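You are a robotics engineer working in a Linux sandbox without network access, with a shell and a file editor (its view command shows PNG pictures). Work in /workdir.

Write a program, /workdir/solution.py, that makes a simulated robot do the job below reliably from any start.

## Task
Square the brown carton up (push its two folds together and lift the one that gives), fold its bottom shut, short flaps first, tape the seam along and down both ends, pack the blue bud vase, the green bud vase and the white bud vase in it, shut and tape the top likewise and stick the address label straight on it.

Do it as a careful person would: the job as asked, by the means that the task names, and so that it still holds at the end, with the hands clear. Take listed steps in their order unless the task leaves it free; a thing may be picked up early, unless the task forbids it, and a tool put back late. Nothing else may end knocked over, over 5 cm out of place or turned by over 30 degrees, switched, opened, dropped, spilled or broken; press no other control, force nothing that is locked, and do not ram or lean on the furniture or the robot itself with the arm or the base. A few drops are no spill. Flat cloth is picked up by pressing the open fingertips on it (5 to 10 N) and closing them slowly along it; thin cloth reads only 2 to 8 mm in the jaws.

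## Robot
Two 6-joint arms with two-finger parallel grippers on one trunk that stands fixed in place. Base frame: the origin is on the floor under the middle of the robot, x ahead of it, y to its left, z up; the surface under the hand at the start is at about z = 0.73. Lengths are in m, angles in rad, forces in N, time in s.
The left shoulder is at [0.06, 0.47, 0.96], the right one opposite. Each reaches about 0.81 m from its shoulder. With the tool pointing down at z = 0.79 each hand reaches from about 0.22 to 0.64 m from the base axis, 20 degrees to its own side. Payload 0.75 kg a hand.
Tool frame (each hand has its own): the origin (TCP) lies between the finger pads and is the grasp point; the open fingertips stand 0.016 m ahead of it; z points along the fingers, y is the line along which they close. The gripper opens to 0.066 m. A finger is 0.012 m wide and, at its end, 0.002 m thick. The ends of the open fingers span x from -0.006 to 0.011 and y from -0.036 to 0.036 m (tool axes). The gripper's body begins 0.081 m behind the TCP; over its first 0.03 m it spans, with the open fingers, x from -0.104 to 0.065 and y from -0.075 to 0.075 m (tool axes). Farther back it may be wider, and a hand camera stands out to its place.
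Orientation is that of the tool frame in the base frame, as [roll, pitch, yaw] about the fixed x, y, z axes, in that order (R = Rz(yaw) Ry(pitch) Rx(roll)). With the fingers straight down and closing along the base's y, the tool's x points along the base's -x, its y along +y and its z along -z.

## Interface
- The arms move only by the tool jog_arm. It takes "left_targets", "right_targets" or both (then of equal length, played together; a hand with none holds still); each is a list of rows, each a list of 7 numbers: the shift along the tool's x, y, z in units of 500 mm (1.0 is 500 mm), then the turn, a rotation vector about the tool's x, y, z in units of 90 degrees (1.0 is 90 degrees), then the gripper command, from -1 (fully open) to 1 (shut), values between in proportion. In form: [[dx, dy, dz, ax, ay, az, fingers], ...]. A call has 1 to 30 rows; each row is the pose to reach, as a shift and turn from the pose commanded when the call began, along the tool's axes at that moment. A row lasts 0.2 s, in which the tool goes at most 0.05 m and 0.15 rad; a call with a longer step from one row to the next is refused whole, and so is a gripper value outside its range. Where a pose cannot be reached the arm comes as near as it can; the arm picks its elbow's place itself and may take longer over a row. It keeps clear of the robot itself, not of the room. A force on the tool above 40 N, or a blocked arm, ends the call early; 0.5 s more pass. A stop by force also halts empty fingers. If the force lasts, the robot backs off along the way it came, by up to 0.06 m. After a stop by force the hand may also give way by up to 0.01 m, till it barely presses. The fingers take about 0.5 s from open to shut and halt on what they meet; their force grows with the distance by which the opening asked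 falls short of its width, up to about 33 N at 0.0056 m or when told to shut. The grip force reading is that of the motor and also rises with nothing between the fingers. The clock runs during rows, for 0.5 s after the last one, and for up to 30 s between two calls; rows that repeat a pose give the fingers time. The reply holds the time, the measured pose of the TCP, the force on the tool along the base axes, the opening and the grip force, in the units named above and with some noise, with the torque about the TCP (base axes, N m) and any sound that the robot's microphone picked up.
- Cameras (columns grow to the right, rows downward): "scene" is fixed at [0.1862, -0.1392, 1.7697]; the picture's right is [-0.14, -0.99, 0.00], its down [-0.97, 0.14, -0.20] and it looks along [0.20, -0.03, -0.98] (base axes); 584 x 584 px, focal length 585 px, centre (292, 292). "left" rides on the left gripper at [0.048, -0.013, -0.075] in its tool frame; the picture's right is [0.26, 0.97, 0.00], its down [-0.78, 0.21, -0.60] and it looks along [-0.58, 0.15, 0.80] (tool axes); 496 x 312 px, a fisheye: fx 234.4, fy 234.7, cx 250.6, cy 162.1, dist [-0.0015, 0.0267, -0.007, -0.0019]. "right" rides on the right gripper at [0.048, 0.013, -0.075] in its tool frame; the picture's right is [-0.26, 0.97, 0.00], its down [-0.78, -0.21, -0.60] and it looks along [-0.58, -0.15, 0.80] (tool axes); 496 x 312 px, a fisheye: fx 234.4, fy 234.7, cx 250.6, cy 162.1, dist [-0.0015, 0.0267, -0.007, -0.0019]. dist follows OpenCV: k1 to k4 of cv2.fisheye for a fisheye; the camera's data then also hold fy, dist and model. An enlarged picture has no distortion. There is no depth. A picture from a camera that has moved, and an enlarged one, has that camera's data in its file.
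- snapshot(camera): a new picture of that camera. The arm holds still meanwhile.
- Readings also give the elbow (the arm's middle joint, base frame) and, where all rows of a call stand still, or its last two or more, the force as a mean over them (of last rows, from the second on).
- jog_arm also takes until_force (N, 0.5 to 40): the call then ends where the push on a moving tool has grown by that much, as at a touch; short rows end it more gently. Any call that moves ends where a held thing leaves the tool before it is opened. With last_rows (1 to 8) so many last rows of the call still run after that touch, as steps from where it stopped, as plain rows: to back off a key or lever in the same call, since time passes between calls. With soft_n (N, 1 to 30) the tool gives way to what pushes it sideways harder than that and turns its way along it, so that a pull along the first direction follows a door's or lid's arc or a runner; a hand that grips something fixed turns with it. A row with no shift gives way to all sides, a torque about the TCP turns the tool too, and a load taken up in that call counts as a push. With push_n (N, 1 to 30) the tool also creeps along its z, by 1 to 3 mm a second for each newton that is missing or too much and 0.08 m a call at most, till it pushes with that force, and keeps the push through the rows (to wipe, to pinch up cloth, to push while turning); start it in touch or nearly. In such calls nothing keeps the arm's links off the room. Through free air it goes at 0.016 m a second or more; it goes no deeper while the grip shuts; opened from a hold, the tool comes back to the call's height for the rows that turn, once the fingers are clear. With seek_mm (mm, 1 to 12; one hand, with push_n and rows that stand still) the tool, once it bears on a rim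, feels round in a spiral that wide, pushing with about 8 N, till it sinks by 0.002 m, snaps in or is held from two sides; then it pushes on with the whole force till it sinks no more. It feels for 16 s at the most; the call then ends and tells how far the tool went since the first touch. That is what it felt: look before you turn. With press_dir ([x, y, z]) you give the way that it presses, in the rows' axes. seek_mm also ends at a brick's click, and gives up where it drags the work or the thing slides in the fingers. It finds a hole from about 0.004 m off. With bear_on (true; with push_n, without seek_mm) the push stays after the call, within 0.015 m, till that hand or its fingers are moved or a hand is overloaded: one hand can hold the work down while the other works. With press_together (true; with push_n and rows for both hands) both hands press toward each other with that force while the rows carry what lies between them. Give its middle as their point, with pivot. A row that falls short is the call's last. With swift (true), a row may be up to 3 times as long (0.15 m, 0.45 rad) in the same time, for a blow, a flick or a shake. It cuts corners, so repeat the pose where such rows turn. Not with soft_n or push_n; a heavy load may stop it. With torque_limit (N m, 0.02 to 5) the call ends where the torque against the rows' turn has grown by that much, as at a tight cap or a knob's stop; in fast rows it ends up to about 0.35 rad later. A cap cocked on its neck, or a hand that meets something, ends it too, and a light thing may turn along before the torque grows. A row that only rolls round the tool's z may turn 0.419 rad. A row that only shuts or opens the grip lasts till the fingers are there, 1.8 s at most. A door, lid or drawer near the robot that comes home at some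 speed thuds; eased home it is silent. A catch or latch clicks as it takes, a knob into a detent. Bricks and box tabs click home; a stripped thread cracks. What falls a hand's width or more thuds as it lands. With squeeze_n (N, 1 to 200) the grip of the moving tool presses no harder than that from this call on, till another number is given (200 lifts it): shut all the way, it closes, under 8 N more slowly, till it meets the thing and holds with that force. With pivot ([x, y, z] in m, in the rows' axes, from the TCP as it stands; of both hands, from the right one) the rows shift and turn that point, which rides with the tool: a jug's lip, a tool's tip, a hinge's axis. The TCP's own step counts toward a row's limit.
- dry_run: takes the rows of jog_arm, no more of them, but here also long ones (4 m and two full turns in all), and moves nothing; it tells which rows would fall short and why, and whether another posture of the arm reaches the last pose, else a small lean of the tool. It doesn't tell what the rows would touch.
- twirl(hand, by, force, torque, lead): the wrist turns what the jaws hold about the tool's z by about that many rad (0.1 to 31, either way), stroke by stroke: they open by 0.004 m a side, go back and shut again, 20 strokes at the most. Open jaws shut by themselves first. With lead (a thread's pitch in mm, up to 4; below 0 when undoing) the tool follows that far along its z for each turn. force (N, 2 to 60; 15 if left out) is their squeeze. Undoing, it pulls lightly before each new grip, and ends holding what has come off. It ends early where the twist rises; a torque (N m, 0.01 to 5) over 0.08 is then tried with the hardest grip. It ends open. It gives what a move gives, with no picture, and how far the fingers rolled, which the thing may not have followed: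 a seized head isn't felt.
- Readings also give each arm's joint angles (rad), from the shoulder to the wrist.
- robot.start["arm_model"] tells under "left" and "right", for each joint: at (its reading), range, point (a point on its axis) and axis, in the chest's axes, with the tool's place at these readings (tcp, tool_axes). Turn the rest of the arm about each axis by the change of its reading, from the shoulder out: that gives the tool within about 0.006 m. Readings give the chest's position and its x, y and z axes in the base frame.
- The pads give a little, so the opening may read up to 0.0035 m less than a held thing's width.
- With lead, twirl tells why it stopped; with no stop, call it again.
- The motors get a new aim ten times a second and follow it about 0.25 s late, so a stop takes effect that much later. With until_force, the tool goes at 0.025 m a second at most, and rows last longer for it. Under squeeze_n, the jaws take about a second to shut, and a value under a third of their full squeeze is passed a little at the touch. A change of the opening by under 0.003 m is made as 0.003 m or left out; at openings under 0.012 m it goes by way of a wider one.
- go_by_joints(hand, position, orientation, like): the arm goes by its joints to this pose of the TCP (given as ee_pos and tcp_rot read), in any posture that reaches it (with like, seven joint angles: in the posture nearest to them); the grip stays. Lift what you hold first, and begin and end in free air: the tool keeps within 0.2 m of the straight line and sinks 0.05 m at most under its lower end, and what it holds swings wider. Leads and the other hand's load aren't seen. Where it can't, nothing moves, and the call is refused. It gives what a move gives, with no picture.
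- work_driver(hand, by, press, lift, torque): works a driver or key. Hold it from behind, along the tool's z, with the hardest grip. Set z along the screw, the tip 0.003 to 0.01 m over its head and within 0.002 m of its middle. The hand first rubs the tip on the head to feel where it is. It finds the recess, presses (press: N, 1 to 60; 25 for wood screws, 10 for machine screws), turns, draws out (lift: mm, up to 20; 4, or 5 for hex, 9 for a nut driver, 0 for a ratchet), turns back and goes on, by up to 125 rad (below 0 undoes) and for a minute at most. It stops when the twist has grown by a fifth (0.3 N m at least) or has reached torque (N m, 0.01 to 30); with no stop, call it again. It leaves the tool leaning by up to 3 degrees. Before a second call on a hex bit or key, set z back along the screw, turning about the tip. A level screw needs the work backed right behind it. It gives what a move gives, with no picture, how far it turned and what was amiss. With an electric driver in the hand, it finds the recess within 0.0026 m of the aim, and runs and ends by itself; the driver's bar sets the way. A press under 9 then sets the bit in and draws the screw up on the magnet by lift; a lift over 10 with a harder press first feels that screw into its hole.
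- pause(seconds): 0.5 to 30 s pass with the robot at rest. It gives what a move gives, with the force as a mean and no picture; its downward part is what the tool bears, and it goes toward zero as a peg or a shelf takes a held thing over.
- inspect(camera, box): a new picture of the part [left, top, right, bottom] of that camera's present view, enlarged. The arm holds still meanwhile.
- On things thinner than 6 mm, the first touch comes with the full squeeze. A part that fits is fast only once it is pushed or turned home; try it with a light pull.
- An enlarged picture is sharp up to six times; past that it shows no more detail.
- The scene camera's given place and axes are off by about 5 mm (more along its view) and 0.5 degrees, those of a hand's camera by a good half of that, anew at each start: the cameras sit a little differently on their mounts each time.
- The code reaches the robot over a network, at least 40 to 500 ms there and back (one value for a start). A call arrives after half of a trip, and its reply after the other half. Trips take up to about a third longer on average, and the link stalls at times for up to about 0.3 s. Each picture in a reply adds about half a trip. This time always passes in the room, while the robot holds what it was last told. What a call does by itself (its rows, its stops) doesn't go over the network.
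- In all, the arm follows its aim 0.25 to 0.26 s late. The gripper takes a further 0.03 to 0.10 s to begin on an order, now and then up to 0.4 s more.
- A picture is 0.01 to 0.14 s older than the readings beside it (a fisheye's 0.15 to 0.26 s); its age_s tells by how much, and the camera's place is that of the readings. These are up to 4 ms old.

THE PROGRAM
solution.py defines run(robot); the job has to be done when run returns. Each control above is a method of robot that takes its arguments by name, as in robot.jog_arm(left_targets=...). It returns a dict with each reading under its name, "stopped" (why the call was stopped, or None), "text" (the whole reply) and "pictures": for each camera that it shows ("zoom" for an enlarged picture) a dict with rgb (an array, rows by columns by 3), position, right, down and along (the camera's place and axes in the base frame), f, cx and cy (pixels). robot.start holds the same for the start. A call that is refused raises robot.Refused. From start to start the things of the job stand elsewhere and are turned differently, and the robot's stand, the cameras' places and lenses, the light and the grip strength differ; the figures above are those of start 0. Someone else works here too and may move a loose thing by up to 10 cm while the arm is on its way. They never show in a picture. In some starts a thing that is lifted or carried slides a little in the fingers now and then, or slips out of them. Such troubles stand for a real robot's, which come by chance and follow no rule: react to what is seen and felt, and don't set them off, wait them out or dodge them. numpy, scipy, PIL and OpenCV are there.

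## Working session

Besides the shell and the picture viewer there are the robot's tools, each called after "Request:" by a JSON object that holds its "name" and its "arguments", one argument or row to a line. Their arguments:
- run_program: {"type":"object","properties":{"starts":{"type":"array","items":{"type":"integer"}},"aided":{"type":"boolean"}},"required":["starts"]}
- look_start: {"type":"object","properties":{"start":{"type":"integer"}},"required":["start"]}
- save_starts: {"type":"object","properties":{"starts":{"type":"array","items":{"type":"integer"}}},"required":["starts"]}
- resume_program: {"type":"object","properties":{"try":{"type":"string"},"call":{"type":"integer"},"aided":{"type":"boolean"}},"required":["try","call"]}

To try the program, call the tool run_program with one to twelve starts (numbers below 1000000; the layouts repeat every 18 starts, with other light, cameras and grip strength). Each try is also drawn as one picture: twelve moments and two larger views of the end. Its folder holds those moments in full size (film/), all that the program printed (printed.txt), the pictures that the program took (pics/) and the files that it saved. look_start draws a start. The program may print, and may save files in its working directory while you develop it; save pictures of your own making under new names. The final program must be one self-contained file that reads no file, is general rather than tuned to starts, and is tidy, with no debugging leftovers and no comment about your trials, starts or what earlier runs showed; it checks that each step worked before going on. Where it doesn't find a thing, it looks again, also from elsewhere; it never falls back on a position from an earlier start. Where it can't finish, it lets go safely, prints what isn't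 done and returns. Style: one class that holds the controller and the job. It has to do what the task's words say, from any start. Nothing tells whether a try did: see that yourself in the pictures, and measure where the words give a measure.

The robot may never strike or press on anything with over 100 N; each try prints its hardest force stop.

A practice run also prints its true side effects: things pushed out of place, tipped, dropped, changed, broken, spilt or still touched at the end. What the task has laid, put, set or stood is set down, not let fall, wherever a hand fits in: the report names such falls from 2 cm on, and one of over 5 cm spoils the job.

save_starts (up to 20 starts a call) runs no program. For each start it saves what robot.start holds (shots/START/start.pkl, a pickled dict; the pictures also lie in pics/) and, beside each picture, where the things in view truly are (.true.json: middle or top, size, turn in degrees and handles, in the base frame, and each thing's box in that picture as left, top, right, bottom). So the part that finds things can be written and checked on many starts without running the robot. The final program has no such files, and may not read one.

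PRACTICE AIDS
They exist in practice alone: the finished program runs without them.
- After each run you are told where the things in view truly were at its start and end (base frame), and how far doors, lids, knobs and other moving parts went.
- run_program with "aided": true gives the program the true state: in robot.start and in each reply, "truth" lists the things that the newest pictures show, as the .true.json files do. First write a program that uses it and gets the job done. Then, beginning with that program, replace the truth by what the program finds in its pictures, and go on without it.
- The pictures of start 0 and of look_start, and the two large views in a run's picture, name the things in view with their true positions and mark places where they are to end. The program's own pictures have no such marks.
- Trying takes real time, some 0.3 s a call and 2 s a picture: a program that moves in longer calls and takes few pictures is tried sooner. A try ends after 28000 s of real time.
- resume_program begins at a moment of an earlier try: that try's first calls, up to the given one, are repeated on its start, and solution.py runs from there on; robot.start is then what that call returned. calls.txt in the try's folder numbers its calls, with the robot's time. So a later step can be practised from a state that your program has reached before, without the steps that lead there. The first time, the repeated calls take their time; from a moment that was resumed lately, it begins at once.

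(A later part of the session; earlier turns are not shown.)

```bash
cd /workdir/src; sed -n 1,340p 8_stages.py
```

```text
    # ------------------------------------------------------------ squaring the carton

    def survey(self):
        self.measure_flat(6)
        self.find_vases(COLOURS)
        self.find_label()
        self.park('left')
        self.find_gun()
        self.blocks.pop('unknown', None)
        self.board_home = self.board[:2]
        self.edge = min(np.vstack(flat_shape(self.tube[:3]) + board_shape(self.board))[:, 0].min(), 0.295)

    def make_room(self):
        """Where the vases crowd the carton, slides their board a little to the left; never out of its place."""
        def left_to_go():
            return BOARD_SLIDE - norm(self.board[:2] - self.board_home)

        flat = skewed(self.tube, FLAT_SKEW)[:3]
        margin = plan_squaring(flat, self.obstacles(['carton']))[1]
        if left_to_go() < 0.01 or margin > 0.018:
            return
        vases = [block for colour in COLOURS for block in self.blocks[colour]]
        push, gained = plan_push(flat, self.board, left_to_go(), self.obstacles(('carton', 'board', *COLOURS)), vases)
        self.note('room', margin, push, gained)  # dev
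        allowance = 0.01
        for _ in range(2 if gained > margin + 0.002 else 0):
            way = pushing_way(self.board, push[0], left_to_go() - allowance, *push[1:])
            heading = self.board[2]
            self.reach('right', way, WIDE)
            self.settle(0.015, right=way[1])
            self.settle(0.01, right=way[2])
            self.glide(0.005, right=way[3])
            self.glide(0.01, right=way[4:])
            self.park('right')
            self.find_vases(COLOURS)
            self.park('left')
            self.board[2] = heading + wrap(2 * (self.board[2] - heading)) / 2
            self.note('slid', self.board[:2] - self.board_home, (self.board[2] - heading) / DEG)  # dev
            if left_to_go() < 0.005 or abs(self.board[2] - heading) > 15 * DEG:
                return
            allowance = max(allowance - left_to_go(), -0.005)

    def drag_flat(self):
        """Slides the flat carton to where both hands have room to square it."""
        for tries in range(6):
            flat, blocks = skewed(self.tube, FLAT_SKEW)[:3], self.obstacles(['carton'])
            site, margin = plan_squaring(flat, blocks)
            self.note('margin', min(squaring_margins(flat, flat, blocks)), margin)  # dev
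            if min(squaring_margins(flat, flat, blocks)) > min(margin - 0.003 - 0.0015 * tries, 0.015):
                return
            top = 2 * HALF_W * np.sin(self.tube[3])
            self.reach('right', [dragging(flat, top + 0.065), dragging(flat, 0), dragging(site, 0)], WIDE)
            self.settle(0.015, right=dragging(flat, top + 0.03))
            if self.lies_still():
                self.settle(0.01, right=dragging(flat, top + 0.015))
                self.glide(0.004, right=[dragging(flat, 0.0095), (dragging(flat, 0.0095), -6 * Z)])
                self.glide(0.009, right=dragging_way(flat, site))
                self.glide(0.01, right=[dragging(site, 0.0095), dragging(site, top + 0.06)])
                self.note_tube(skewed(site, self.tube[3]))
            self.measure_tube()
            self.note('dragged', flat * [1000, 1000, 1 / DEG], site * [1000, 1000, 1 / DEG], (self.tube[:3] - site) * [1000, 1000, 1 / DEG])  # dev
        raise Trouble('the flat carton could not be brought within reach')

    def open_carton(self):
        """Pushes the two folds together, lifts the right one and bends the carton past square, since it springs back."""
        G, skew, blocks = floor_frame(self.tube), min(self.tube[3] / DEG, 86), self.obstacles(['carton'])
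        roll = max((-90, 90), key=lambda each: leeway('left', backstop_way(G, each), 0, blocks))
        left, right = G, G

        def hands(stop, lift):
            return dict(left=left @ backstop(roll, *stop), right=right @ lifter(*lift))

        def arc(*span):
            angles = np.maximum(np.linspace(*span), skew)
            return dict(left=carry(left, [holding(roll, a) for a in angles]),
                        right=carry(right, [(raising(a), raising_push(a)) for a in angles]))

        def tips():
            return tip_of(self.at('left'), 0.002), tip_of(self.at('right'), 0.002, -WIDE / 2)

        self.reach('left', backstop_way(G, roll), 0)
        self.reach('right', [G @ T for T in [lifter(0.242, 0.1)] + OPENING_POSES], WIDE)
        self.settle(0.015, **hands((-0.112, 0.04), (0.242, 0.04)))
        if not self.lies_still():
            raise Trouble('the flat carton has been moved')
        self.settle(0.015, **hands((-0.112, 0.015), (0.242, 0.015)))
        self.glide(0.005, **hands((-0.112, -0.004), (0.242, -0.004)))
        left, right = (level(*G[:2, 3], tip[2], self.tube[2]) for tip in tips())
        u, _, height = tip_of(raising(skew), 0.002, -WIDE / 2)
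        self.settle(0.01, **hands((-0.115, 0.03), (u + 0.027, height + 0.02)))
        self.settle(0.005, **hands((-0.113, 0.015), (u + 0.022, height + 0.01)))
        self.settle(0.004, **hands((-0.109, 0.0035), (u + 0.012, height + 0.001)))
        self.glide(0.004, **hands((-0.1015, 0.002), (u, height)))
        self.note('touch', apply(inverse(left), tips()[0]), apply(inverse(right), tips()[1]))  # dev
        self.lifted = True
        self.glide(0.004, **arc(2, 2, 1))
        self.glide(0.006, **arc(4, 36, 9))
        self.note('36', apply(inverse(left), tips()[0]), apply(inverse(right), tips()[1]), norm(np.subtract(*tips())))  # dev
        if skew < 30 and abs(norm(np.subtract(*tips())) - 0.315) > 0.009:
            self.glide(0.006, **arc(32, 2, 6))
            self.glide(0.01, **hands((-0.112, 0.004), (0.242, 0.01)))
            raise Trouble('the fold did not give')
        self.glide(0.01, **arc(42, 90, 11))
        self.note_tube(skewed(self.tube, np.pi / 2))
        self.glide(right=carry(right, [(T, raising_push(90)) for T in (raising(90, 87), bending(90))]))
        self.glide(0.02, left=[left @ backstop(roll, *spot) for spot in ((-0.113, 0.035, 46), (-0.13, 0.11, 50), (-0.26, 0.17))])
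        self.glide(0.01, right=carry(right, [(bending(a), raising_push(a)) for a in range(95, 136, 5)]))
        self.wait(25)
        self.glide(0.01, right=[(right @ bending(a), -Z * (a - 85) / 6) for a in range(130, 89, -5)] + [right @ bending(90, 0.05)])

    def pinch_flap(self, side):
        self.fingers(side, 0)
        self.note('pinch', self.opening[side])  # dev
        if not 0.0012 < self.opening[side] < 0.01:
            self.fingers(side, WIDE)
            raise Trouble('the flap is not in the fingers')

    def stand_carton(self):
        """Takes the lying carton by the upper flap on the robot's side and stands it on its other end."""
        def margins(hold):
            way = standing_way(self.tube, standing(self.site, self.upright), *hold)
            yield min(leeway('right', filled(way), 0, self.obstacles(['carton'])), 0.025) - 0.0002 * abs(hold[1])

        hold, _ = best_of(itertools.product((-90, 90), (0, 10, -10, 18, -18)), margins)
        way = standing_way(self.tube, standing(self.site, self.upright), *hold)
        self.reach('right', way, WIDE)
        if not self.lies_still():
            raise Trouble('the lying carton has been moved')
        self.settle(right=way[1])
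        self.glide(0.012, right=way[2:4])
        self.pinch_flap('right')
        self.glide(0.02, right=way[4:7])
        self.fingers('right', 0.033)
        self.note_box(self.site, 0, 0)
        self.glide(right=way[7])

    # ------------------------------------------------------------ shutting the flaps

    def bring(self, waypoints, opening=0):
        """Brings both hands to the start of their ways in the carton's frame, coming from above. Gives that frame."""
        frame = standing(self.box, self.upright)
        for side, way in waypoints.items():
            self.reach(side, [above(side, frame @ split(way[0])[0], 0.06)] + carry(frame, way), opening)
        self.settle(0.02, **{side: above(side, frame @ split(way[0])[0], 0.03) for side, way in waypoints.items()})
        frame = self.follow_box()
        self.settle(0.01, **{side: carry(frame, [split(way[0])[0]]) for side, way in waypoints.items()})
        return frame

    def both(self, frame, step, waypoint, *spans):
        """Glides both hands through a waypoint function's values for each of the arguments in spans."""
        self.glide(step, **{side: carry(frame, [waypoint(side, *np.atleast_1d(each)) for each in spans]) for side in SIDES})

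    def lift_off(self, *sides, height=0.07):
        self.glide(**{side: shifted(self.goal(side), height * Z) for side in sides or SIDES})

    def spread_flaps(self):
        """Bends the long flaps outward, since the short ones cannot pass them where they lean in."""
        leans = {'left': self.box[4 + BACK] / DEG, 'right': self.box[4 + FRONT] / DEG}
        frame = self.bring({side: [spreading(side, leans[side] + 18), spreading(side, -28)] for side in SIDES}, STRADDLE)
        self.glide(0.006, **{side: carry(frame, [spreading(side, leans[side])]) for side in SIDES})
        self.both(frame, 0.006, spreading, -14, -28)
        self.rep('spread')  # dev
        self.wait(6)
        self.both(frame, 0.008, spreading, -14, 9)
        self.lift_off()
        self.note_box(self.box, 0, -7)

    def tuck(self, frame, flap):
        """Bends a short flap far down with one finger; the other one, outside the wall, keeps the carton from sliding."""
        self.glide(grips={'right': 0.052}, right=carry(frame, [tucking(flap, 0.07, -0.055, 0, 0.052)]))
        self.settle(0.01, right=carry(frame, [tucking(flap, 0.067, -0.035, 0, 0.052)]))
        self.glide(0.006, right=carry(frame, [tucking(flap, 0.066, 0, 3, 0.052), tucking(flap, 0.066, 0.008, 5, 0.052)]))
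        self.glide(0.005, {'right': 0.04}, right=carry(frame, [tucking(flap, 0.066, 0.033, 7, 0.04)]))
        self.rep('tuck')  # dev
        self.wait(20)
        self.glide(0.006, {'right': 0.06}, right=carry(frame, [tucking(flap, 0.054, 0.012, 2, 0.06)]))
        self.glide(0.015, right=carry(frame, [tucking(flap, 0.054, -0.055, 0, 0.06)]))

    def fold_short_flaps(self):
        """Folds both short flaps in together, then bends each far down, so that it springs back only to level."""
        frame = self.bring({side: WORK_POSES[side][side == 'left'] for side in SIDES})
        self.both(frame, 0.008, folding_short, *np.linspace(0, 103, 12))
        self.rep('short')  # dev
        self.wait(4)
        self.glide(0.01, right=carry(frame, [folding_short('right', a)[0] for a in (85, 70, 55, 40)]))
        self.tuck(frame, FAR)
        self.glide(0.01, left=carry(frame, [folding_short('left', a)[0] for a in (85, 70, 55, 40)]))
        self.glide(left=shifted(self.goal('left'), frame[:3, :3] @ [0.1, -0.03, 0.05]))
        self.tuck(self.follow_box([70, self.box[4 + FRONT] / DEG, 86, self.box[4 + BACK] / DEG]), NEAR)
        self.lift_off('right')
        self.note_box(self.box, 88, -5)

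    def fold_long_flaps(self):
        """Folds both long flaps in together and leaves the left hand holding them down."""
        start = min(self.box[4 + FRONT], self.box[4 + BACK], 0) / DEG
        frame = self.bring({side: [folding_long(side, start, 0.015), folding_long(side, 90)] for side in SIDES})
        self.both(frame, 0.008, folding_long, *np.linspace(start, 90, 11))
        self.rep('long')  # dev
        self.wait(6)
        self.glide(left=carry(frame, [holding_down(0, 0, 8), holding_down(0, -10, 8)]))
        self.glide(0.004, {'left': TWO_TIPS}, left=carry(frame, [holding_down(TWO_TIPS, -10, 8)]))
        self.glide(left=carry(frame, [holding_down(TWO_TIPS, 0, 10)]))
        self.rep('two')  # dev
        self.glide(left=carry(frame, [holding_down(TWO_TIPS, 0, 18)]), right=carry(frame, [folding_long('right', 90)[0]]))
        self.glide(right=shifted(self.goal('right'), frame[:3, :3] @ [0, 0.05, 0.07]))
        self.rep('held')  # dev
        self.note_box(self.box, 90, 90)

    # ------------------------------------------------------------ taping

    def hold_gun(self, grasp):
        self.hold('right', 'gun', 0.4, [-0.11, 0.04, 0], GUN_POINTS, grasp)

    @property
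    def grasp(self):
        return self.load['right'].grasp

    def gun_way(self, place, grasp):
        """Postures from above the lying gun down to its handle. The hand may come a little askew, for its wrist's sake."""
        ways = []
        for skew in np.array([0, 4, -4, 8, -8]) * DEG:
            T = level(*place[:2], GUN_Z, place[2]) @ grasp
            T[:3, :3] = spin(2, skew) @ T[:3, :3]
            qs = easiest('right', [raised(T, height) for height in (0.12, 0.08, 0.04, 0)])
            ways += [] if qs is None else [(min(ease(qs), 0.1) - 0.2 * abs(skew), qs)]
        if not ways:
            raise Trouble('the tape gun is out of reach')
        return max(ways, key=lambda way: way[0])[1]

    def take_gun(self):
        for _ in range(3):
            self.find_gun()
            qs = self.gun_way(self.gun, GUN_GRASP)
            self.travel('right', qs[0], GUN_OPENING)
            self.note('gun q', qs[0], qs[-1], ease(qs))  # dev
            self.settle(0.02, right=forward('right', qs[2]))
            gun, share, hits = refine(self.true(self.snapshot('right')), 'red', gun_shape, self.gun, [0.005, 0.005, 0.03], (0.008, 0.004))
            self.note('gun near', (gun - self.gun) * [1000, 1000, 1 / DEG], share, hits)  # dev
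            if share > 0.5 and hits > 8:
                break
            self.glide(right=forward('right', qs[0]))
        else:
            raise Trouble('the tape gun does not keep still')
        self.settle(0.01, right=forward('right', qs[3]))
        self.fingers('right', 0)
        self.note('handle', self.opening['right'], self.robot.last['right_grasp_force'])  # dev
        self.hold_gun(GUN_GRASP)
        self.glide(0.012, right=forward('right', qs[0]))
        self.measure_grasp()

    def put_gun(self):
        """Lays the gun back. Where it has tipped in the fingers, its nose lands first and the table tips it back."""
        qs = self.gun_way(self.gun, pose(self.grasp[:3, 3], GUN_GRASP[:3, :3]))
        high, near, _, down = forward('right', qs)
        self.travel('right', qs[0])
        self.settle(0.02, right=near)
        self.glide(0.005, right=[down, (down, -3 * Z)])
        self.rep('laid')  # dev
        self.let_go('right', GUN_OPENING)
        self.glide(right=high)
        self.blocks['gun'] = gun_blocks(self.gun)

    def measure_grasp(self):
        """Finds with the hand's camera how the gun sits in the fingers."""
        view, hand, within = self.true(self.snapshot('right')), self.at('right'), inverse(self.grasp)
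        slip, share, _ = refine(view, 'red', lambda p: placed(hand @ twist(p) @ within, GUN_RED), np.zeros(6),
                                [0.01, 0.002, 0.01, 0.04, 0.2, 0.12], (0.02, 0.012, 0.006, 0.003))
        self.note('slip', slip[:3] * 1000, slip[3:] / DEG, share)  # dev
        if self.opening['right'] < 0.008:
            self.let_go('right', GUN_OPENING)
            raise Trouble('the tape gun has slipped out of the fingers')
        if share < 0.5 or not 0.017 < self.opening['right'] < 0.028:
            raise Trouble('the tape gun is not in the fingers as it should be')
        self.hold_gun(self.grasp @ inverse(twist(slip)))

    def run_gun(self, step, *spots):
        """Leads the roller through spots: x, height and the handle's angle, then the push along the seam and down."""
        frame, self.heard = standing(self.box, self.upright), []
        waypoints = [(gun_at(*spot[:3]) @ self.grasp, np.array([spot[3], 0, -spot[4]]) if spot[3:] else NO_PUSH) for spot in spots]
        self.glide(step, right=carry(frame, waypoints))
        self.note('gun', np.array(spots[-1]), (inverse(frame) @ self.at('right') @ inverse(self.grasp))[:3, 3] - LONG_H * Z, self.heard)  # dev
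        return ' '.join(self.heard)

    def dab(self, end, height, degrees):
        """Dabs the roller on an end wall till the roll is heard to unwind; briskly, as the gun would yield to a slow push."""
        clear = (end * (ROLLER_OUT + 0.024), height, degrees)
        for depth in (0.003, 0.006, 0.009, 0.012):
            self.run_gun(0.012, clear)
            pressed = (end * (ROLLER_OUT - depth), height, degrees, -end * 4.5, 0)
            heard = self.run_gun(0.045, pressed, pressed, clear)
            self.measure_grasp()
            if 'rip' in heard:
                return True
        return False

    def start_tape(self):
        """Sticks the tape's end on the far wall and takes the roller up over the edge."""
        clear = -ROLLER_OUT - 0.024
        self.run_gun(0.02, (clear, 0, 115))
        if not self.dab(-1, LEG, 120):
            raise Trouble('the tape did not stick to the wall')
        self.dab(-1, -0.012, 124)
        self.run_gun(0.008, (clear + 0.008, ROLLER_UP + 0.013, 110), (-0.09, ROLLER_UP + 0.011, 88), (-0.09, ROLLER_UP + 0.003, 85))

    def roll_tape(self, height, stretch):
        """Rolls lightly along the top and presses at each place, which also tells how high the top is. Gives that height."""
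        for x, degrees in stretch:
            for force in (6, 8, 10):
                heard = self.run_gun(0.008, (x, height, degrees, 2, 3), (x, height, degrees, (6 - force) / np.tan(degrees * DEG), force))
                roller = inverse(standing(self.box, self.upright)) @ self.at('right') @ inverse(self.grasp)
                height = np.clip(roller[2, 3] - LONG_H + 0.0005, ROLLER_UP - 0.009, ROLLER_UP + 0.009)
                heard += self.run_gun(0.008, (x, height, degrees, 2, 3))
                if 'snap' in heard:
                    raise Trouble('the tape has torn')
                if 'rip' in heard:
                    break
        return height

    def end_tape(self):
        """Sticks the tape down the near wall and tears it off."""
        self.dab(1, -0.013, 23)
        self.dab(1, LEG, 28)
        self.run_gun(0.012, (0.19, 0.0365, 45))

    def tape_contrasts(self, view, spots):
        """How the colour at spots on the carton's middle line differs from that of the card on either side."""
        view, frame = self.true(view)[0], standing(self.box, self.upright)
        middle, *sides = (np.log(colours_at(view, apply(frame, spots + y * Y))) for y in (0.012, -0.04, 0.04))
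        return middle - np.array(sides)

    def seam_is_taped(self):
        self.park()
        view = self.zoom(standing(self.box, self.upright)[:3, 3], 0.16)
        redder = self.tape_contrasts(view, grid(np.linspace(-0.092, 0.092, 30), [0], [LONG_H])) @ [1, 0, -1]
        return np.mean(redder.min(axis=0) > 0.15) > 0.85

    def end_is_taped(self, side):
        """Looks with a hand at the end wall on its side, where the tape may show only by its gloss."""
        frame = standing(self.box, self.upright)
        leg = grid([-SIGN[side] * (HALF_L + CARD)], [0], LONG_H - np.linspace(0.008, 0.03, 8))
```

```bash
cd /workdir/src; sed -n 341,608p 8_stages.py; cat 9_job.py
```

```text
        views = self.tour(side, apply(frame, leg[4]), 0.2, 3, (55, 70, 85, 100), -SIGN[side] * frame[:3, 0])
        views = self.legs(views, frame, side)  # dev
        taped = any(np.mean(norm(self.tape_contrasts(view, leg)).min(axis=0) > 0.07) > 0.85 for view in views)
        self.park(side)
        return taped

    def tape_is_on(self):
        return self.seam_is_taped() and all(map(self.end_is_taped, SIDES))

    def tape_seam(self):
        """Runs the gun up the far wall, along the seam and down the near wall, while the left hand holds the carton."""
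        frame = self.follow_box()
        self.reach('right', [frame @ T @ self.grasp for T in TAPE_WAY])
        self.measure_grasp()
        self.start_tape()
        height = self.roll_tape(ROLLER_UP - 0.001, [(-0.09, 85), (-0.05, 85), (-0.01, 85)])
        self.measure_grasp()
        self.glide(left=carry(frame, [holding_down(TWO_TIPS, 0, 0, 0.025)]))
        self.glide(0.02, {'left': 0.016}, left=carry(frame, [holding_aside(-0.053, 0.025)]))
        self.glide(0.008, left=carry(frame, [holding_aside(-0.053), holding_aside(-0.053, 0, 12)]))
        self.rep('aside')  # dev
        height = self.roll_tape(height, [(0.022, 82), (0.054, 70), (0.083, 59)])
        self.measure_grasp()
        self.run_gun(0.006, (0.095, height, 55, 2, 3), (0.1, height + 0.008, 50), (ROLLER_OUT + 0.02, height + 0.004, 40))
        self.glide(0.008, left=carry(frame, [holding_aside(*spot) for spot in ((-0.053,), (-0.053, 0.015), (-0.028, 0.015), (-0.028,))]))
        self.glide(left=carry(frame, [holding_aside(-0.028, 0, 14), holding_aside(-0.028, 0, 14, 2)]))
        self.rep('in')  # dev
        self.end_tape()
        self.rep('ended')  # dev
        self.glide(left=carry(frame, [holding_aside(-0.028), holding_aside(-0.03, 0.02), holding_aside(-0.15, 0.08)]))
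        self.glide(right=carry(frame, [gun_at(0.12, 0.06, 70, 0.03) @ self.grasp]))
        self.measure_grasp()

    # ------------------------------------------------------------ moving the standing carton

    def clamp(self, y, z, site):
        """Clamps the carton by its end walls and slides it to a site. Gives its frame there."""
        frame = self.bring({side: [clamping(side, y, z, 0.014), clamping(side, y, z)] for side in SIDES})
        self.both(frame, 0.004, clamping, (y, z), (y, z, 0, CLAMP))
        frames = [standing(place, self.upright) for place in np.linspace(self.box[:3], site, 6)]
        self.glide(0.008, **{side: [carry(each, [clamping(side, y, z, 0, CLAMP)])[0] for each in frames] for side in SIDES})
        self.box[:3] = site
        self.note_carton(box_shape(self.box, self.upright), self.box)
        return frames[-1]

    def tow(self):
        """Draws the carton to its site by a long flap, with whichever hand reaches it best."""
        def margins(hold):
            yield 0.02 - 0.0002 * abs(hold[3]) if abs(self.box[4 + hold[1]]) < 25 * DEG else -1
            yield leeway(hold[0], towing_way(self.box, self.site, self.upright, *hold[1:]), WIDE, self.obstacles(['carton']))

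        (side, *hold), margin = best_of(itertools.product(SIDES, (FRONT, BACK), (-90, 90), (0, 18, -18)), margins)
        self.note('tow', side, hold, margin)  # dev
        if margin > -0.005:
            way = towing_way(self.box, self.site, self.upright, *hold)
            self.reach(side, way, WIDE)
            self.settle(0.012, **{side: way[1]})
            self.pinch_flap(side)
            self.glide(0.01, **{side: way[2:-1]})
            self.fingers(side, 0.033)
            self.glide(**{side: way[-1]})
            self.box[:3] = self.site
            self.find_box()

    def strayed(self, distance, degrees):
        return norm(self.box[:2] - self.site[:2]) > distance or abs(self.box[2] - self.site[2]) > degrees * DEG

    def place_box(self):
        """Measures the standing carton and brings it back to its site where it has strayed from it."""
        self.find_box()
        if self.strayed(0.04, 15):
            self.tow()
        if self.strayed(0.012, 5):
            z = 0.005 if self.upright else -0.022
            self.both(self.clamp(0, z, self.site), 0.012, clamping, (0, z), (0, z, 0.02), (0, z + 0.1, 0.025))
            self.find_box()

    def lay_down(self):
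        """Lifts the carton by two spots near its front wall, so that it turns between the fingertips onto its back wall."""
        frame = self.clamp(0.043, -0.005, self.site)
        self.both(frame, 0.005, clamping, (0.03, 0.028, 0, CLAMP), (0.005, 0.044, 0, CLAMP))
        self.wait(1)
        self.both(frame, 0.005, clamping, (-0.005, 0.035, 0, CLAMP), (-0.027, 0, 0, CLAMP))
        self.both(frame, 0.008, clamping, (-0.027, 0), (-0.027, 0, 0.02), (-0.02, 0.08, 0.025))
        self.upright = True
        self.note_tube(laid(self.site))

    # ------------------------------------------------------------ packing

    def look_at_vase(self, side, colour):
        """Measures a vase with the camera of the hand that is about to take it."""
        foot = vase_below(*self.true(self.snapshot(side)), self.vases[colour])
        if foot is None:
            raise Trouble(f'the {colour} vase has been moved')
        self.note('vase', colour, (foot - self.vases[colour]) * 1000)  # dev
        self.note_vase(colour, foot)

    def take_vase(self, side, colour, heading, pitch):
        def hand(back):
            return vase_frame(self.vases[colour], heading) @ on_neck(pitch, back)

        self.reach(side, [hand(0.06), hand(0)], NECK_OPENING)
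        self.look_at_vase(side, colour)
        self.settle(0.012, **{side: hand(0.027)})
        self.look_at_vase(side, colour)
        self.settle(0.006, **{side: [hand(0.018), hand(0)]})
        self.fingers(side, 0, 20)
        self.note('neck', self.opening[side])  # dev
        self.hold(side, colour, 0.1, 0.03 * Z, VASE_POINTS, on_neck(pitch))
        self.glide(0.01, **{side: raised(hand(0), 0.035)})
        self.check_vase(side)

    def check_vase(self, side):
        if not 0.016 < self.opening[side] < 0.026:
            self.let_go(side, NECK_OPENING)
            raise Trouble('a vase is not in the fingers')

    def set_vase_down(self, side, foot):
        colour, grasp = self.load[side].name, self.load[side].grasp
        pitch = -np.arcsin(grasp[2, 2]) / DEG
        down = vase_frame(foot, best_hold(side, foot, (pitch,), self.obstacles())[0][0]) @ grasp
        self.reach(side, [raised(down, 0.035), down])
        self.check_vase(side)
        self.settle(0.01, **{side: raised(down, 0.012)})
        self.glide(0.004, **{side: raised(down, -0.002)})
        self.let_go(side, NECK_OPENING)
        self.lift_off(side)
        self.note_vase(colour, foot)

    def relay(self, colour, pitches):
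        """Has the left hand bring a vase within the right one's reach."""
        foot, blocks = self.vases[colour], self.obstacles([colour])
        (heading, pitch), _ = best_hold('left', foot, (80, 70, 60), blocks)
        spot, margin = plan_relay(foot, pitch, pitches, self.blocks['board'][0], self.edge, blocks)
        self.note('relay', spot, margin)  # dev
        if margin < 0:
            raise Trouble(f'there is no room to hand the {colour} vase on')
        self.take_vase('left', colour, heading, pitch)
        self.set_vase_down('left', spot)
        self.park('left')

    def pack_vase(self, colour):
        slot = SLOTS[COLOURS.index(colour)]
        (heading, pitch), margin = best_hold('right', self.vases[colour], slot[2], self.obstacles([colour]))
        if margin < 0.01:
            self.relay(colour, slot[2])
            (heading, pitch), _ = best_hold('right', self.vases[colour], slot[2], self.obstacles([colour]))
        self.take_vase('right', colour, heading, pitch)

        def way(skew):
            return [standing(self.box, True) @ T @ on_neck(pitch) for T in packing_way(slot, skew)]

        skew = max((0, -5, 5, -10, 10), key=lambda each: min(ease(easiest('right', way(each))), 0.15) - 0.002 * abs(each))
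        self.reach('right', way(skew))
        self.check_vase('right')
        self.follow_box()
        self.settle(0.012, right=way(skew)[1:3])
        self.glide(0.005, right=way(skew)[3:])
        self.rep('down')  # dev
        self.let_go('right', 0.036)
        self.glide(0.01, right=[raised(way(skew)[-1], 0.02), shifted(way(skew)[2], -0.01 * standing(self.box, True)[:3, 0] * np.sign(slot[0][0]))])
        self.lift_off('right', height=0.08)

    def is_packed(self, colour):
        """Looks down into the carton for a patch of a vase's glaze."""
        frame = standing(self.box, True)
        spots = apply(frame, grid(np.arange(-0.08, 0.081, 0.005), np.arange(-0.045, 0.046, 0.005), [0]))
        for view in self.tour('right', frame[:3, 3], 0.27, 3, (65, 80, 95, 110), cone=16):
            view = self.true(view)[0]
            glaze = np.nan_to_num(sample(view['maps'][colour], project(view, spots[:, None] + 0.014 * RING)))
            self.note('packed', colour, [round(float(np.nan_to_num(sample(view['maps'][c], project(view, spots[:, None] + 0.014 * RING))).mean(axis=1).max()), 2) for c in COLOURS])  # dev
            if glaze.mean(axis=1).max() > 0.55:
                return True
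        return False

    # ------------------------------------------------------------ the label

    def label_hold(self):
        """The skew with which the left hand takes the label and the pitch with which it lays it on."""
        def margins(hold):
            yield 0.02 - 0.0001 * sum(hold) + 0.0036
            yield leeway('left', carry(level(*self.label[:2], LABEL_Z, self.label[2]), peeling_way(hold[0])), LABEL_OPENING,
                         self.obstacles(['feeder']) + [TABLE_BLOCK])
            yield leeway('left', carry(standing(self.box, True) @ LABEL_PLACE, sticking_way(*hold)), 0, self.obstacles(['carton']))

        return best_of(itertools.product((0, 15, 30, 45), (36, 48)), margins)[0]

    def take_label(self):
        """Pinches the end that stands out from the feeder and peels the label off."""
        self.find_label()
        self.peeling = self.label_hold()
        way = [level(*self.label[:2], LABEL_Z, self.label[2]) @ T for T in peeling_way(self.peeling[0])]
        self.reach('left', way, LABEL_OPENING)
        views = self.true(self.snapshot('left'), self.zoom([*self.label[:2], LABEL_Z], 0.12))
        now, share, _ = refine(views, 'paper', label_shape, self.label, [0.01, 0.01, 0.05], (0.01, 0.005, 0.003))
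        self.note('label near', self.peeling, (now - self.label) * [1000, 1000, 1 / DEG], share)  # dev
        if share < 0.25 or norm(now[:2] - self.label[:2]) > 0.007:
            raise Trouble('the label has been moved')
        self.settle(0.01, left=way[1])
        self.glide(0.002, {'left': 0}, left=way[2])
        self.fingers('left', 0)
        self.glide(0.006, left=way[3:])
        self.hold('left', 'label', 0, 0 * Z, held_label_shape([LABEL_HALF[0], 0, 0, 35 * DEG, 0])[0], on_label(self.peeling[0], 28, 35))

    def put_label_back(self):
        way = [level(*self.label[:2], LABEL_Z, self.label[2]) @ T for T in peeling_way(self.peeling[0])[::-1]]
        self.reach('left', way)
        self.glide(0.006, left=way[1:4])
        self.let_go('left', LABEL_OPENING)
        self.glide(0.006, left=way[4:])
        self.park('left')

    def aim_label(self, place, lean):
        """Where to bring the label that hangs over its place, given how the cameras see it sit in the fingers."""
        end = apply(place, LABEL_HALF * X)
        views = self.true(self.zoom(end, 0.12), *self.tour('right', end, 0.2, 1, (50, 65), unit(place[:3, 0] + Z)))
        guess = [*end[:2], bearing(place[:3, 0]), lean * DEG, end[2] + 0.01]
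        found, share, _ = refine(views, 'paper', held_label_shape, guess, [0.01, 0.01, 0.1, 0.1, 0.003], (0.015, 0.008, 0.004, 0.003))
        self.note('label', (found - guess) * [1000, 1000, 1 / DEG, 1 / DEG, 1000], share)  # dev
        if share > 0.4:
            return level(*end, guess[2]) @ inverse(level(*found[:2], end[2], found[2])) @ place
        if not self.retrying:
            raise Trouble('the label was not seen in the fingers')
        return place

    def lay_label(self):
        """Lays the label down on the carton and has the right hand pin it while the left one lets go."""
        skew, pitch = self.peeling
        self.reach('left', carry(standing(self.box, True) @ LABEL_PLACE, sticking_way(skew, pitch)))
        place = self.follow_box() @ LABEL_PLACE
        self.settle(0.01, left=place @ on_label(skew, pitch, pitch + 7, 0, 0.01))
        way = self.aim_label(place, pitch + 7) @ np.array(sticking_way(skew, pitch))
        self.reach('right', carry(place, [pressing(0.13, 0, 0.06), pressing(-0.04, 0)]), 0)
        self.settle(0.02, right=place @ pressing(0.04, 0, 0.05)[0])
        self.settle(0.004, left=raised(way[1], 0.01))
        self.glide(0.004, left=list(way[1:5]))
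        self.press(place, [(0.036, 0), (0.01, 0)])
        self.glide(0.01, right=carry(place, [pressing(0.01, 0, 0.006), pressing(0.01, 0), pressing(0.01, 0, 0, 7)]))
        self.let_go('left', 0.008)
        self.glide(0.004, left=way[5])
        self.glide(left=raised(shifted(way[5], -0.04 * way[5][:3, 2]), 0.04))
        self.glide(0.01, right=carry(place, [pressing(0.01, 0), pressing(0.01, 0, 0.03)]))
        self.park('left')

    def smooth_label(self):
        place = standing(self.box, True) @ LABEL_PLACE
        if norm(tip_of(self.goal('right')) - place[:3, 3]) > 0.05:
            self.reach('right', carry(place, [pressing(0, 0, 0.04), pressing(-0.04, 0), pressing(0.04, 0)]), 0)
        self.press(place, itertools.product((-0.024, -0.043, 0, 0.022, 0.043), (0, -0.021, 0.021)))
        self.lift_off('right')

    def label_turn(self):
        """By how much the label on the carton is turned from the seam; None if it is not seen there."""
        place = standing(self.box, True) @ LABEL_PLACE
        views = [*self.tour('left', place[:3, 3], 0.25, 1, (55, 70), cone=40)]
        self.park()
        views.append(self.zoom(place[:3, 3], 0.14))
        shape, guess = partial(label_shape, height=place[2, 3]), [*place[:2, 3], self.box[2]]
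        start, score = seek(self.true(*views), 'paper', shape, guess, 0.025, np.arange(-20, 21, 4) * DEG, 0.003)
        found, share, _ = refine(self.true(*views), 'paper', shape, start, [0.02, 0.02, 0.1], (0.004, 0.003))
        self.note('label on', (found - guess) * [1000, 1000, 1 / DEG], score, share)  # dev
        return abs(found[2] - self.box[2]) if score > 0.18 and share > 0.4 else None

    def press(self, frame, spots):
        for x, y in spots:
            self.glide(0.012, right=carry(frame, [pressing(x, y, 0.012), pressing(x, y), pressing(x, y, 0, 7), pressing(x, y, 0, 7),
                                                  pressing(x, y), pressing(x, y, 0.012)]))

    # ------------------------------------------------------------ the job

    def square(self):
        if self.retrying:
            self.measure_tube()
        if abs(self.tube[3] - np.pi / 2) > 8 * DEG:
            self.make_room()
            self.drag_flat()
            self.open_carton()
            self.find_tube()
        if abs(self.tube[3] - np.pi / 2) > 8 * DEG:
            raise Trouble('the carton is not square')

    def stand(self):
        self.site = plan_work(self.obstacles(['carton']), self.edge)[0]
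        self.note('site', self.site, min(work_margins(self.site, self.obstacles(['carton']), self.edge)))  # dev
        if self.retrying:
            self.find_carton(False)
        if not self.stands:
            self.stand_carton()
        self.find_box()

    def spread(self, lean=-6):
        self.place_box()
        if max(self.box[4 + FRONT], self.box[4 + BACK]) > lean * DEG:
            self.spread_flaps()
            self.find_box()

    def shut_short(self):
        self.spread(-1)
        self.fold_short_flaps()
        self.find_box()
        if min(self.box[4 + NEAR], self.box[4 + FAR]) < 76 * DEG:
            raise Trouble('a short flap stands too high')

    def shut_and_tape(self):
        self.place_box()
        if self.retrying and self.tape_is_on():
            return
        self.fold_long_flaps()
        self.take_gun()
        self.tape_seam()
        self.put_gun()
        if not self.tape_is_on():
            raise Trouble('the tape does not cover the seam and both ends')

    def turn(self):
        if self.retrying:
            self.find_carton(True)
        if not self.upright:
            self.find_box()
            self.lay_down()
            self.find_tube()
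        if not self.stands:
            self.stand_carton()
        self.find_box()

    def pack(self, colour):
        self.place_box()
        if not (self.retrying and self.is_packed(colour)):
            self.park()
            self.find_vases(list(self.vases))
            self.park()
            self.pack_vase(colour)
            if not self.is_packed(colour):
                raise Trouble(f'the {colour} vase was not seen in the carton')
        del self.vases[colour]
        self.blocks.pop(colour, None)

    def stick_label(self):
        if self.load['left'].name == 'label':
            self.find_box()
        else:
            self.place_box()
            if not self.retrying or self.label_turn() is None:
                self.take_label()
        if self.load['left'].name == 'label':
            self.lay_label()
        self.smooth_label()
        self.find_box()
        turn = self.label_turn()
        if turn is None or turn > 5 * DEG:
            raise Trouble('the label does not lie straight on the carton')

    def recover(self):
        """Takes the hands clear of the work and puts back what they hold."""
        for side in ('right', 'left'):
            now = self.goal(side)
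            back = shifted(now, -0.04 * now[:3, 2] * (now[2, 2] > -0.77 and not self.load[side].name))
            for rise in (0.09, 0.05, 0.02) if now[2, 3] < 0.97 else ():
                try:
                    self.glide(0.015, **{side: [back, raised(back, rise)]})
                    break
                except Trouble:
                    continue
        for side in SIDES:
            if self.load[side].name == 'gun':
                self.put_gun()
            elif self.load[side].name in COLOURS:
                self.set_vase_down(side, self.vases[self.load[side].name])
        self.park()

    def attempt(self, name, step):
        """Does a step, and again after trouble. Tells whether it got done."""
        troubles = Trouble, self.robot.Refused, ValueError
        for tries in range(4):
            self.retrying = tries > 0
            try:
                self.keep_watch()
                step()
                return True
            except troubles as trouble:
                print(f'Trouble with {name}: {trouble}.')
                with suppress(*troubles):
                    self.recover()
        if self.load['left'].name == 'label':
            with suppress(*troubles):
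                self.put_label_back()
        return False

    def steps(self):
        def shutting(end):
            return [(f'folding the short {end} flaps', self.shut_short), (f'shutting and taping the {end}', self.shut_and_tape)]

        return [('looking round', self.survey), ('squaring the carton', self.square), ('standing the carton', self.stand),
                ('spreading the bottom flaps', self.spread), *shutting('bottom'), ('turning the carton over', self.turn),
                ('spreading the top flaps', self.spread),
                *[(f'packing the {colour} vase', partial(self.pack, colour)) for colour in COLOURS],
                *shutting('top'), ('sticking the label on', self.stick_label)]

    def work(self, first=0):
        steps = self.steps()
        for k, (name, step) in list(enumerate(steps))[first:]:
            if not self.attempt(name, step):
                print('Not done: ' + ', '.join(name for name, _ in steps[k:]) + '.')
                return
        print('The carton is packed, taped and labelled.')
```

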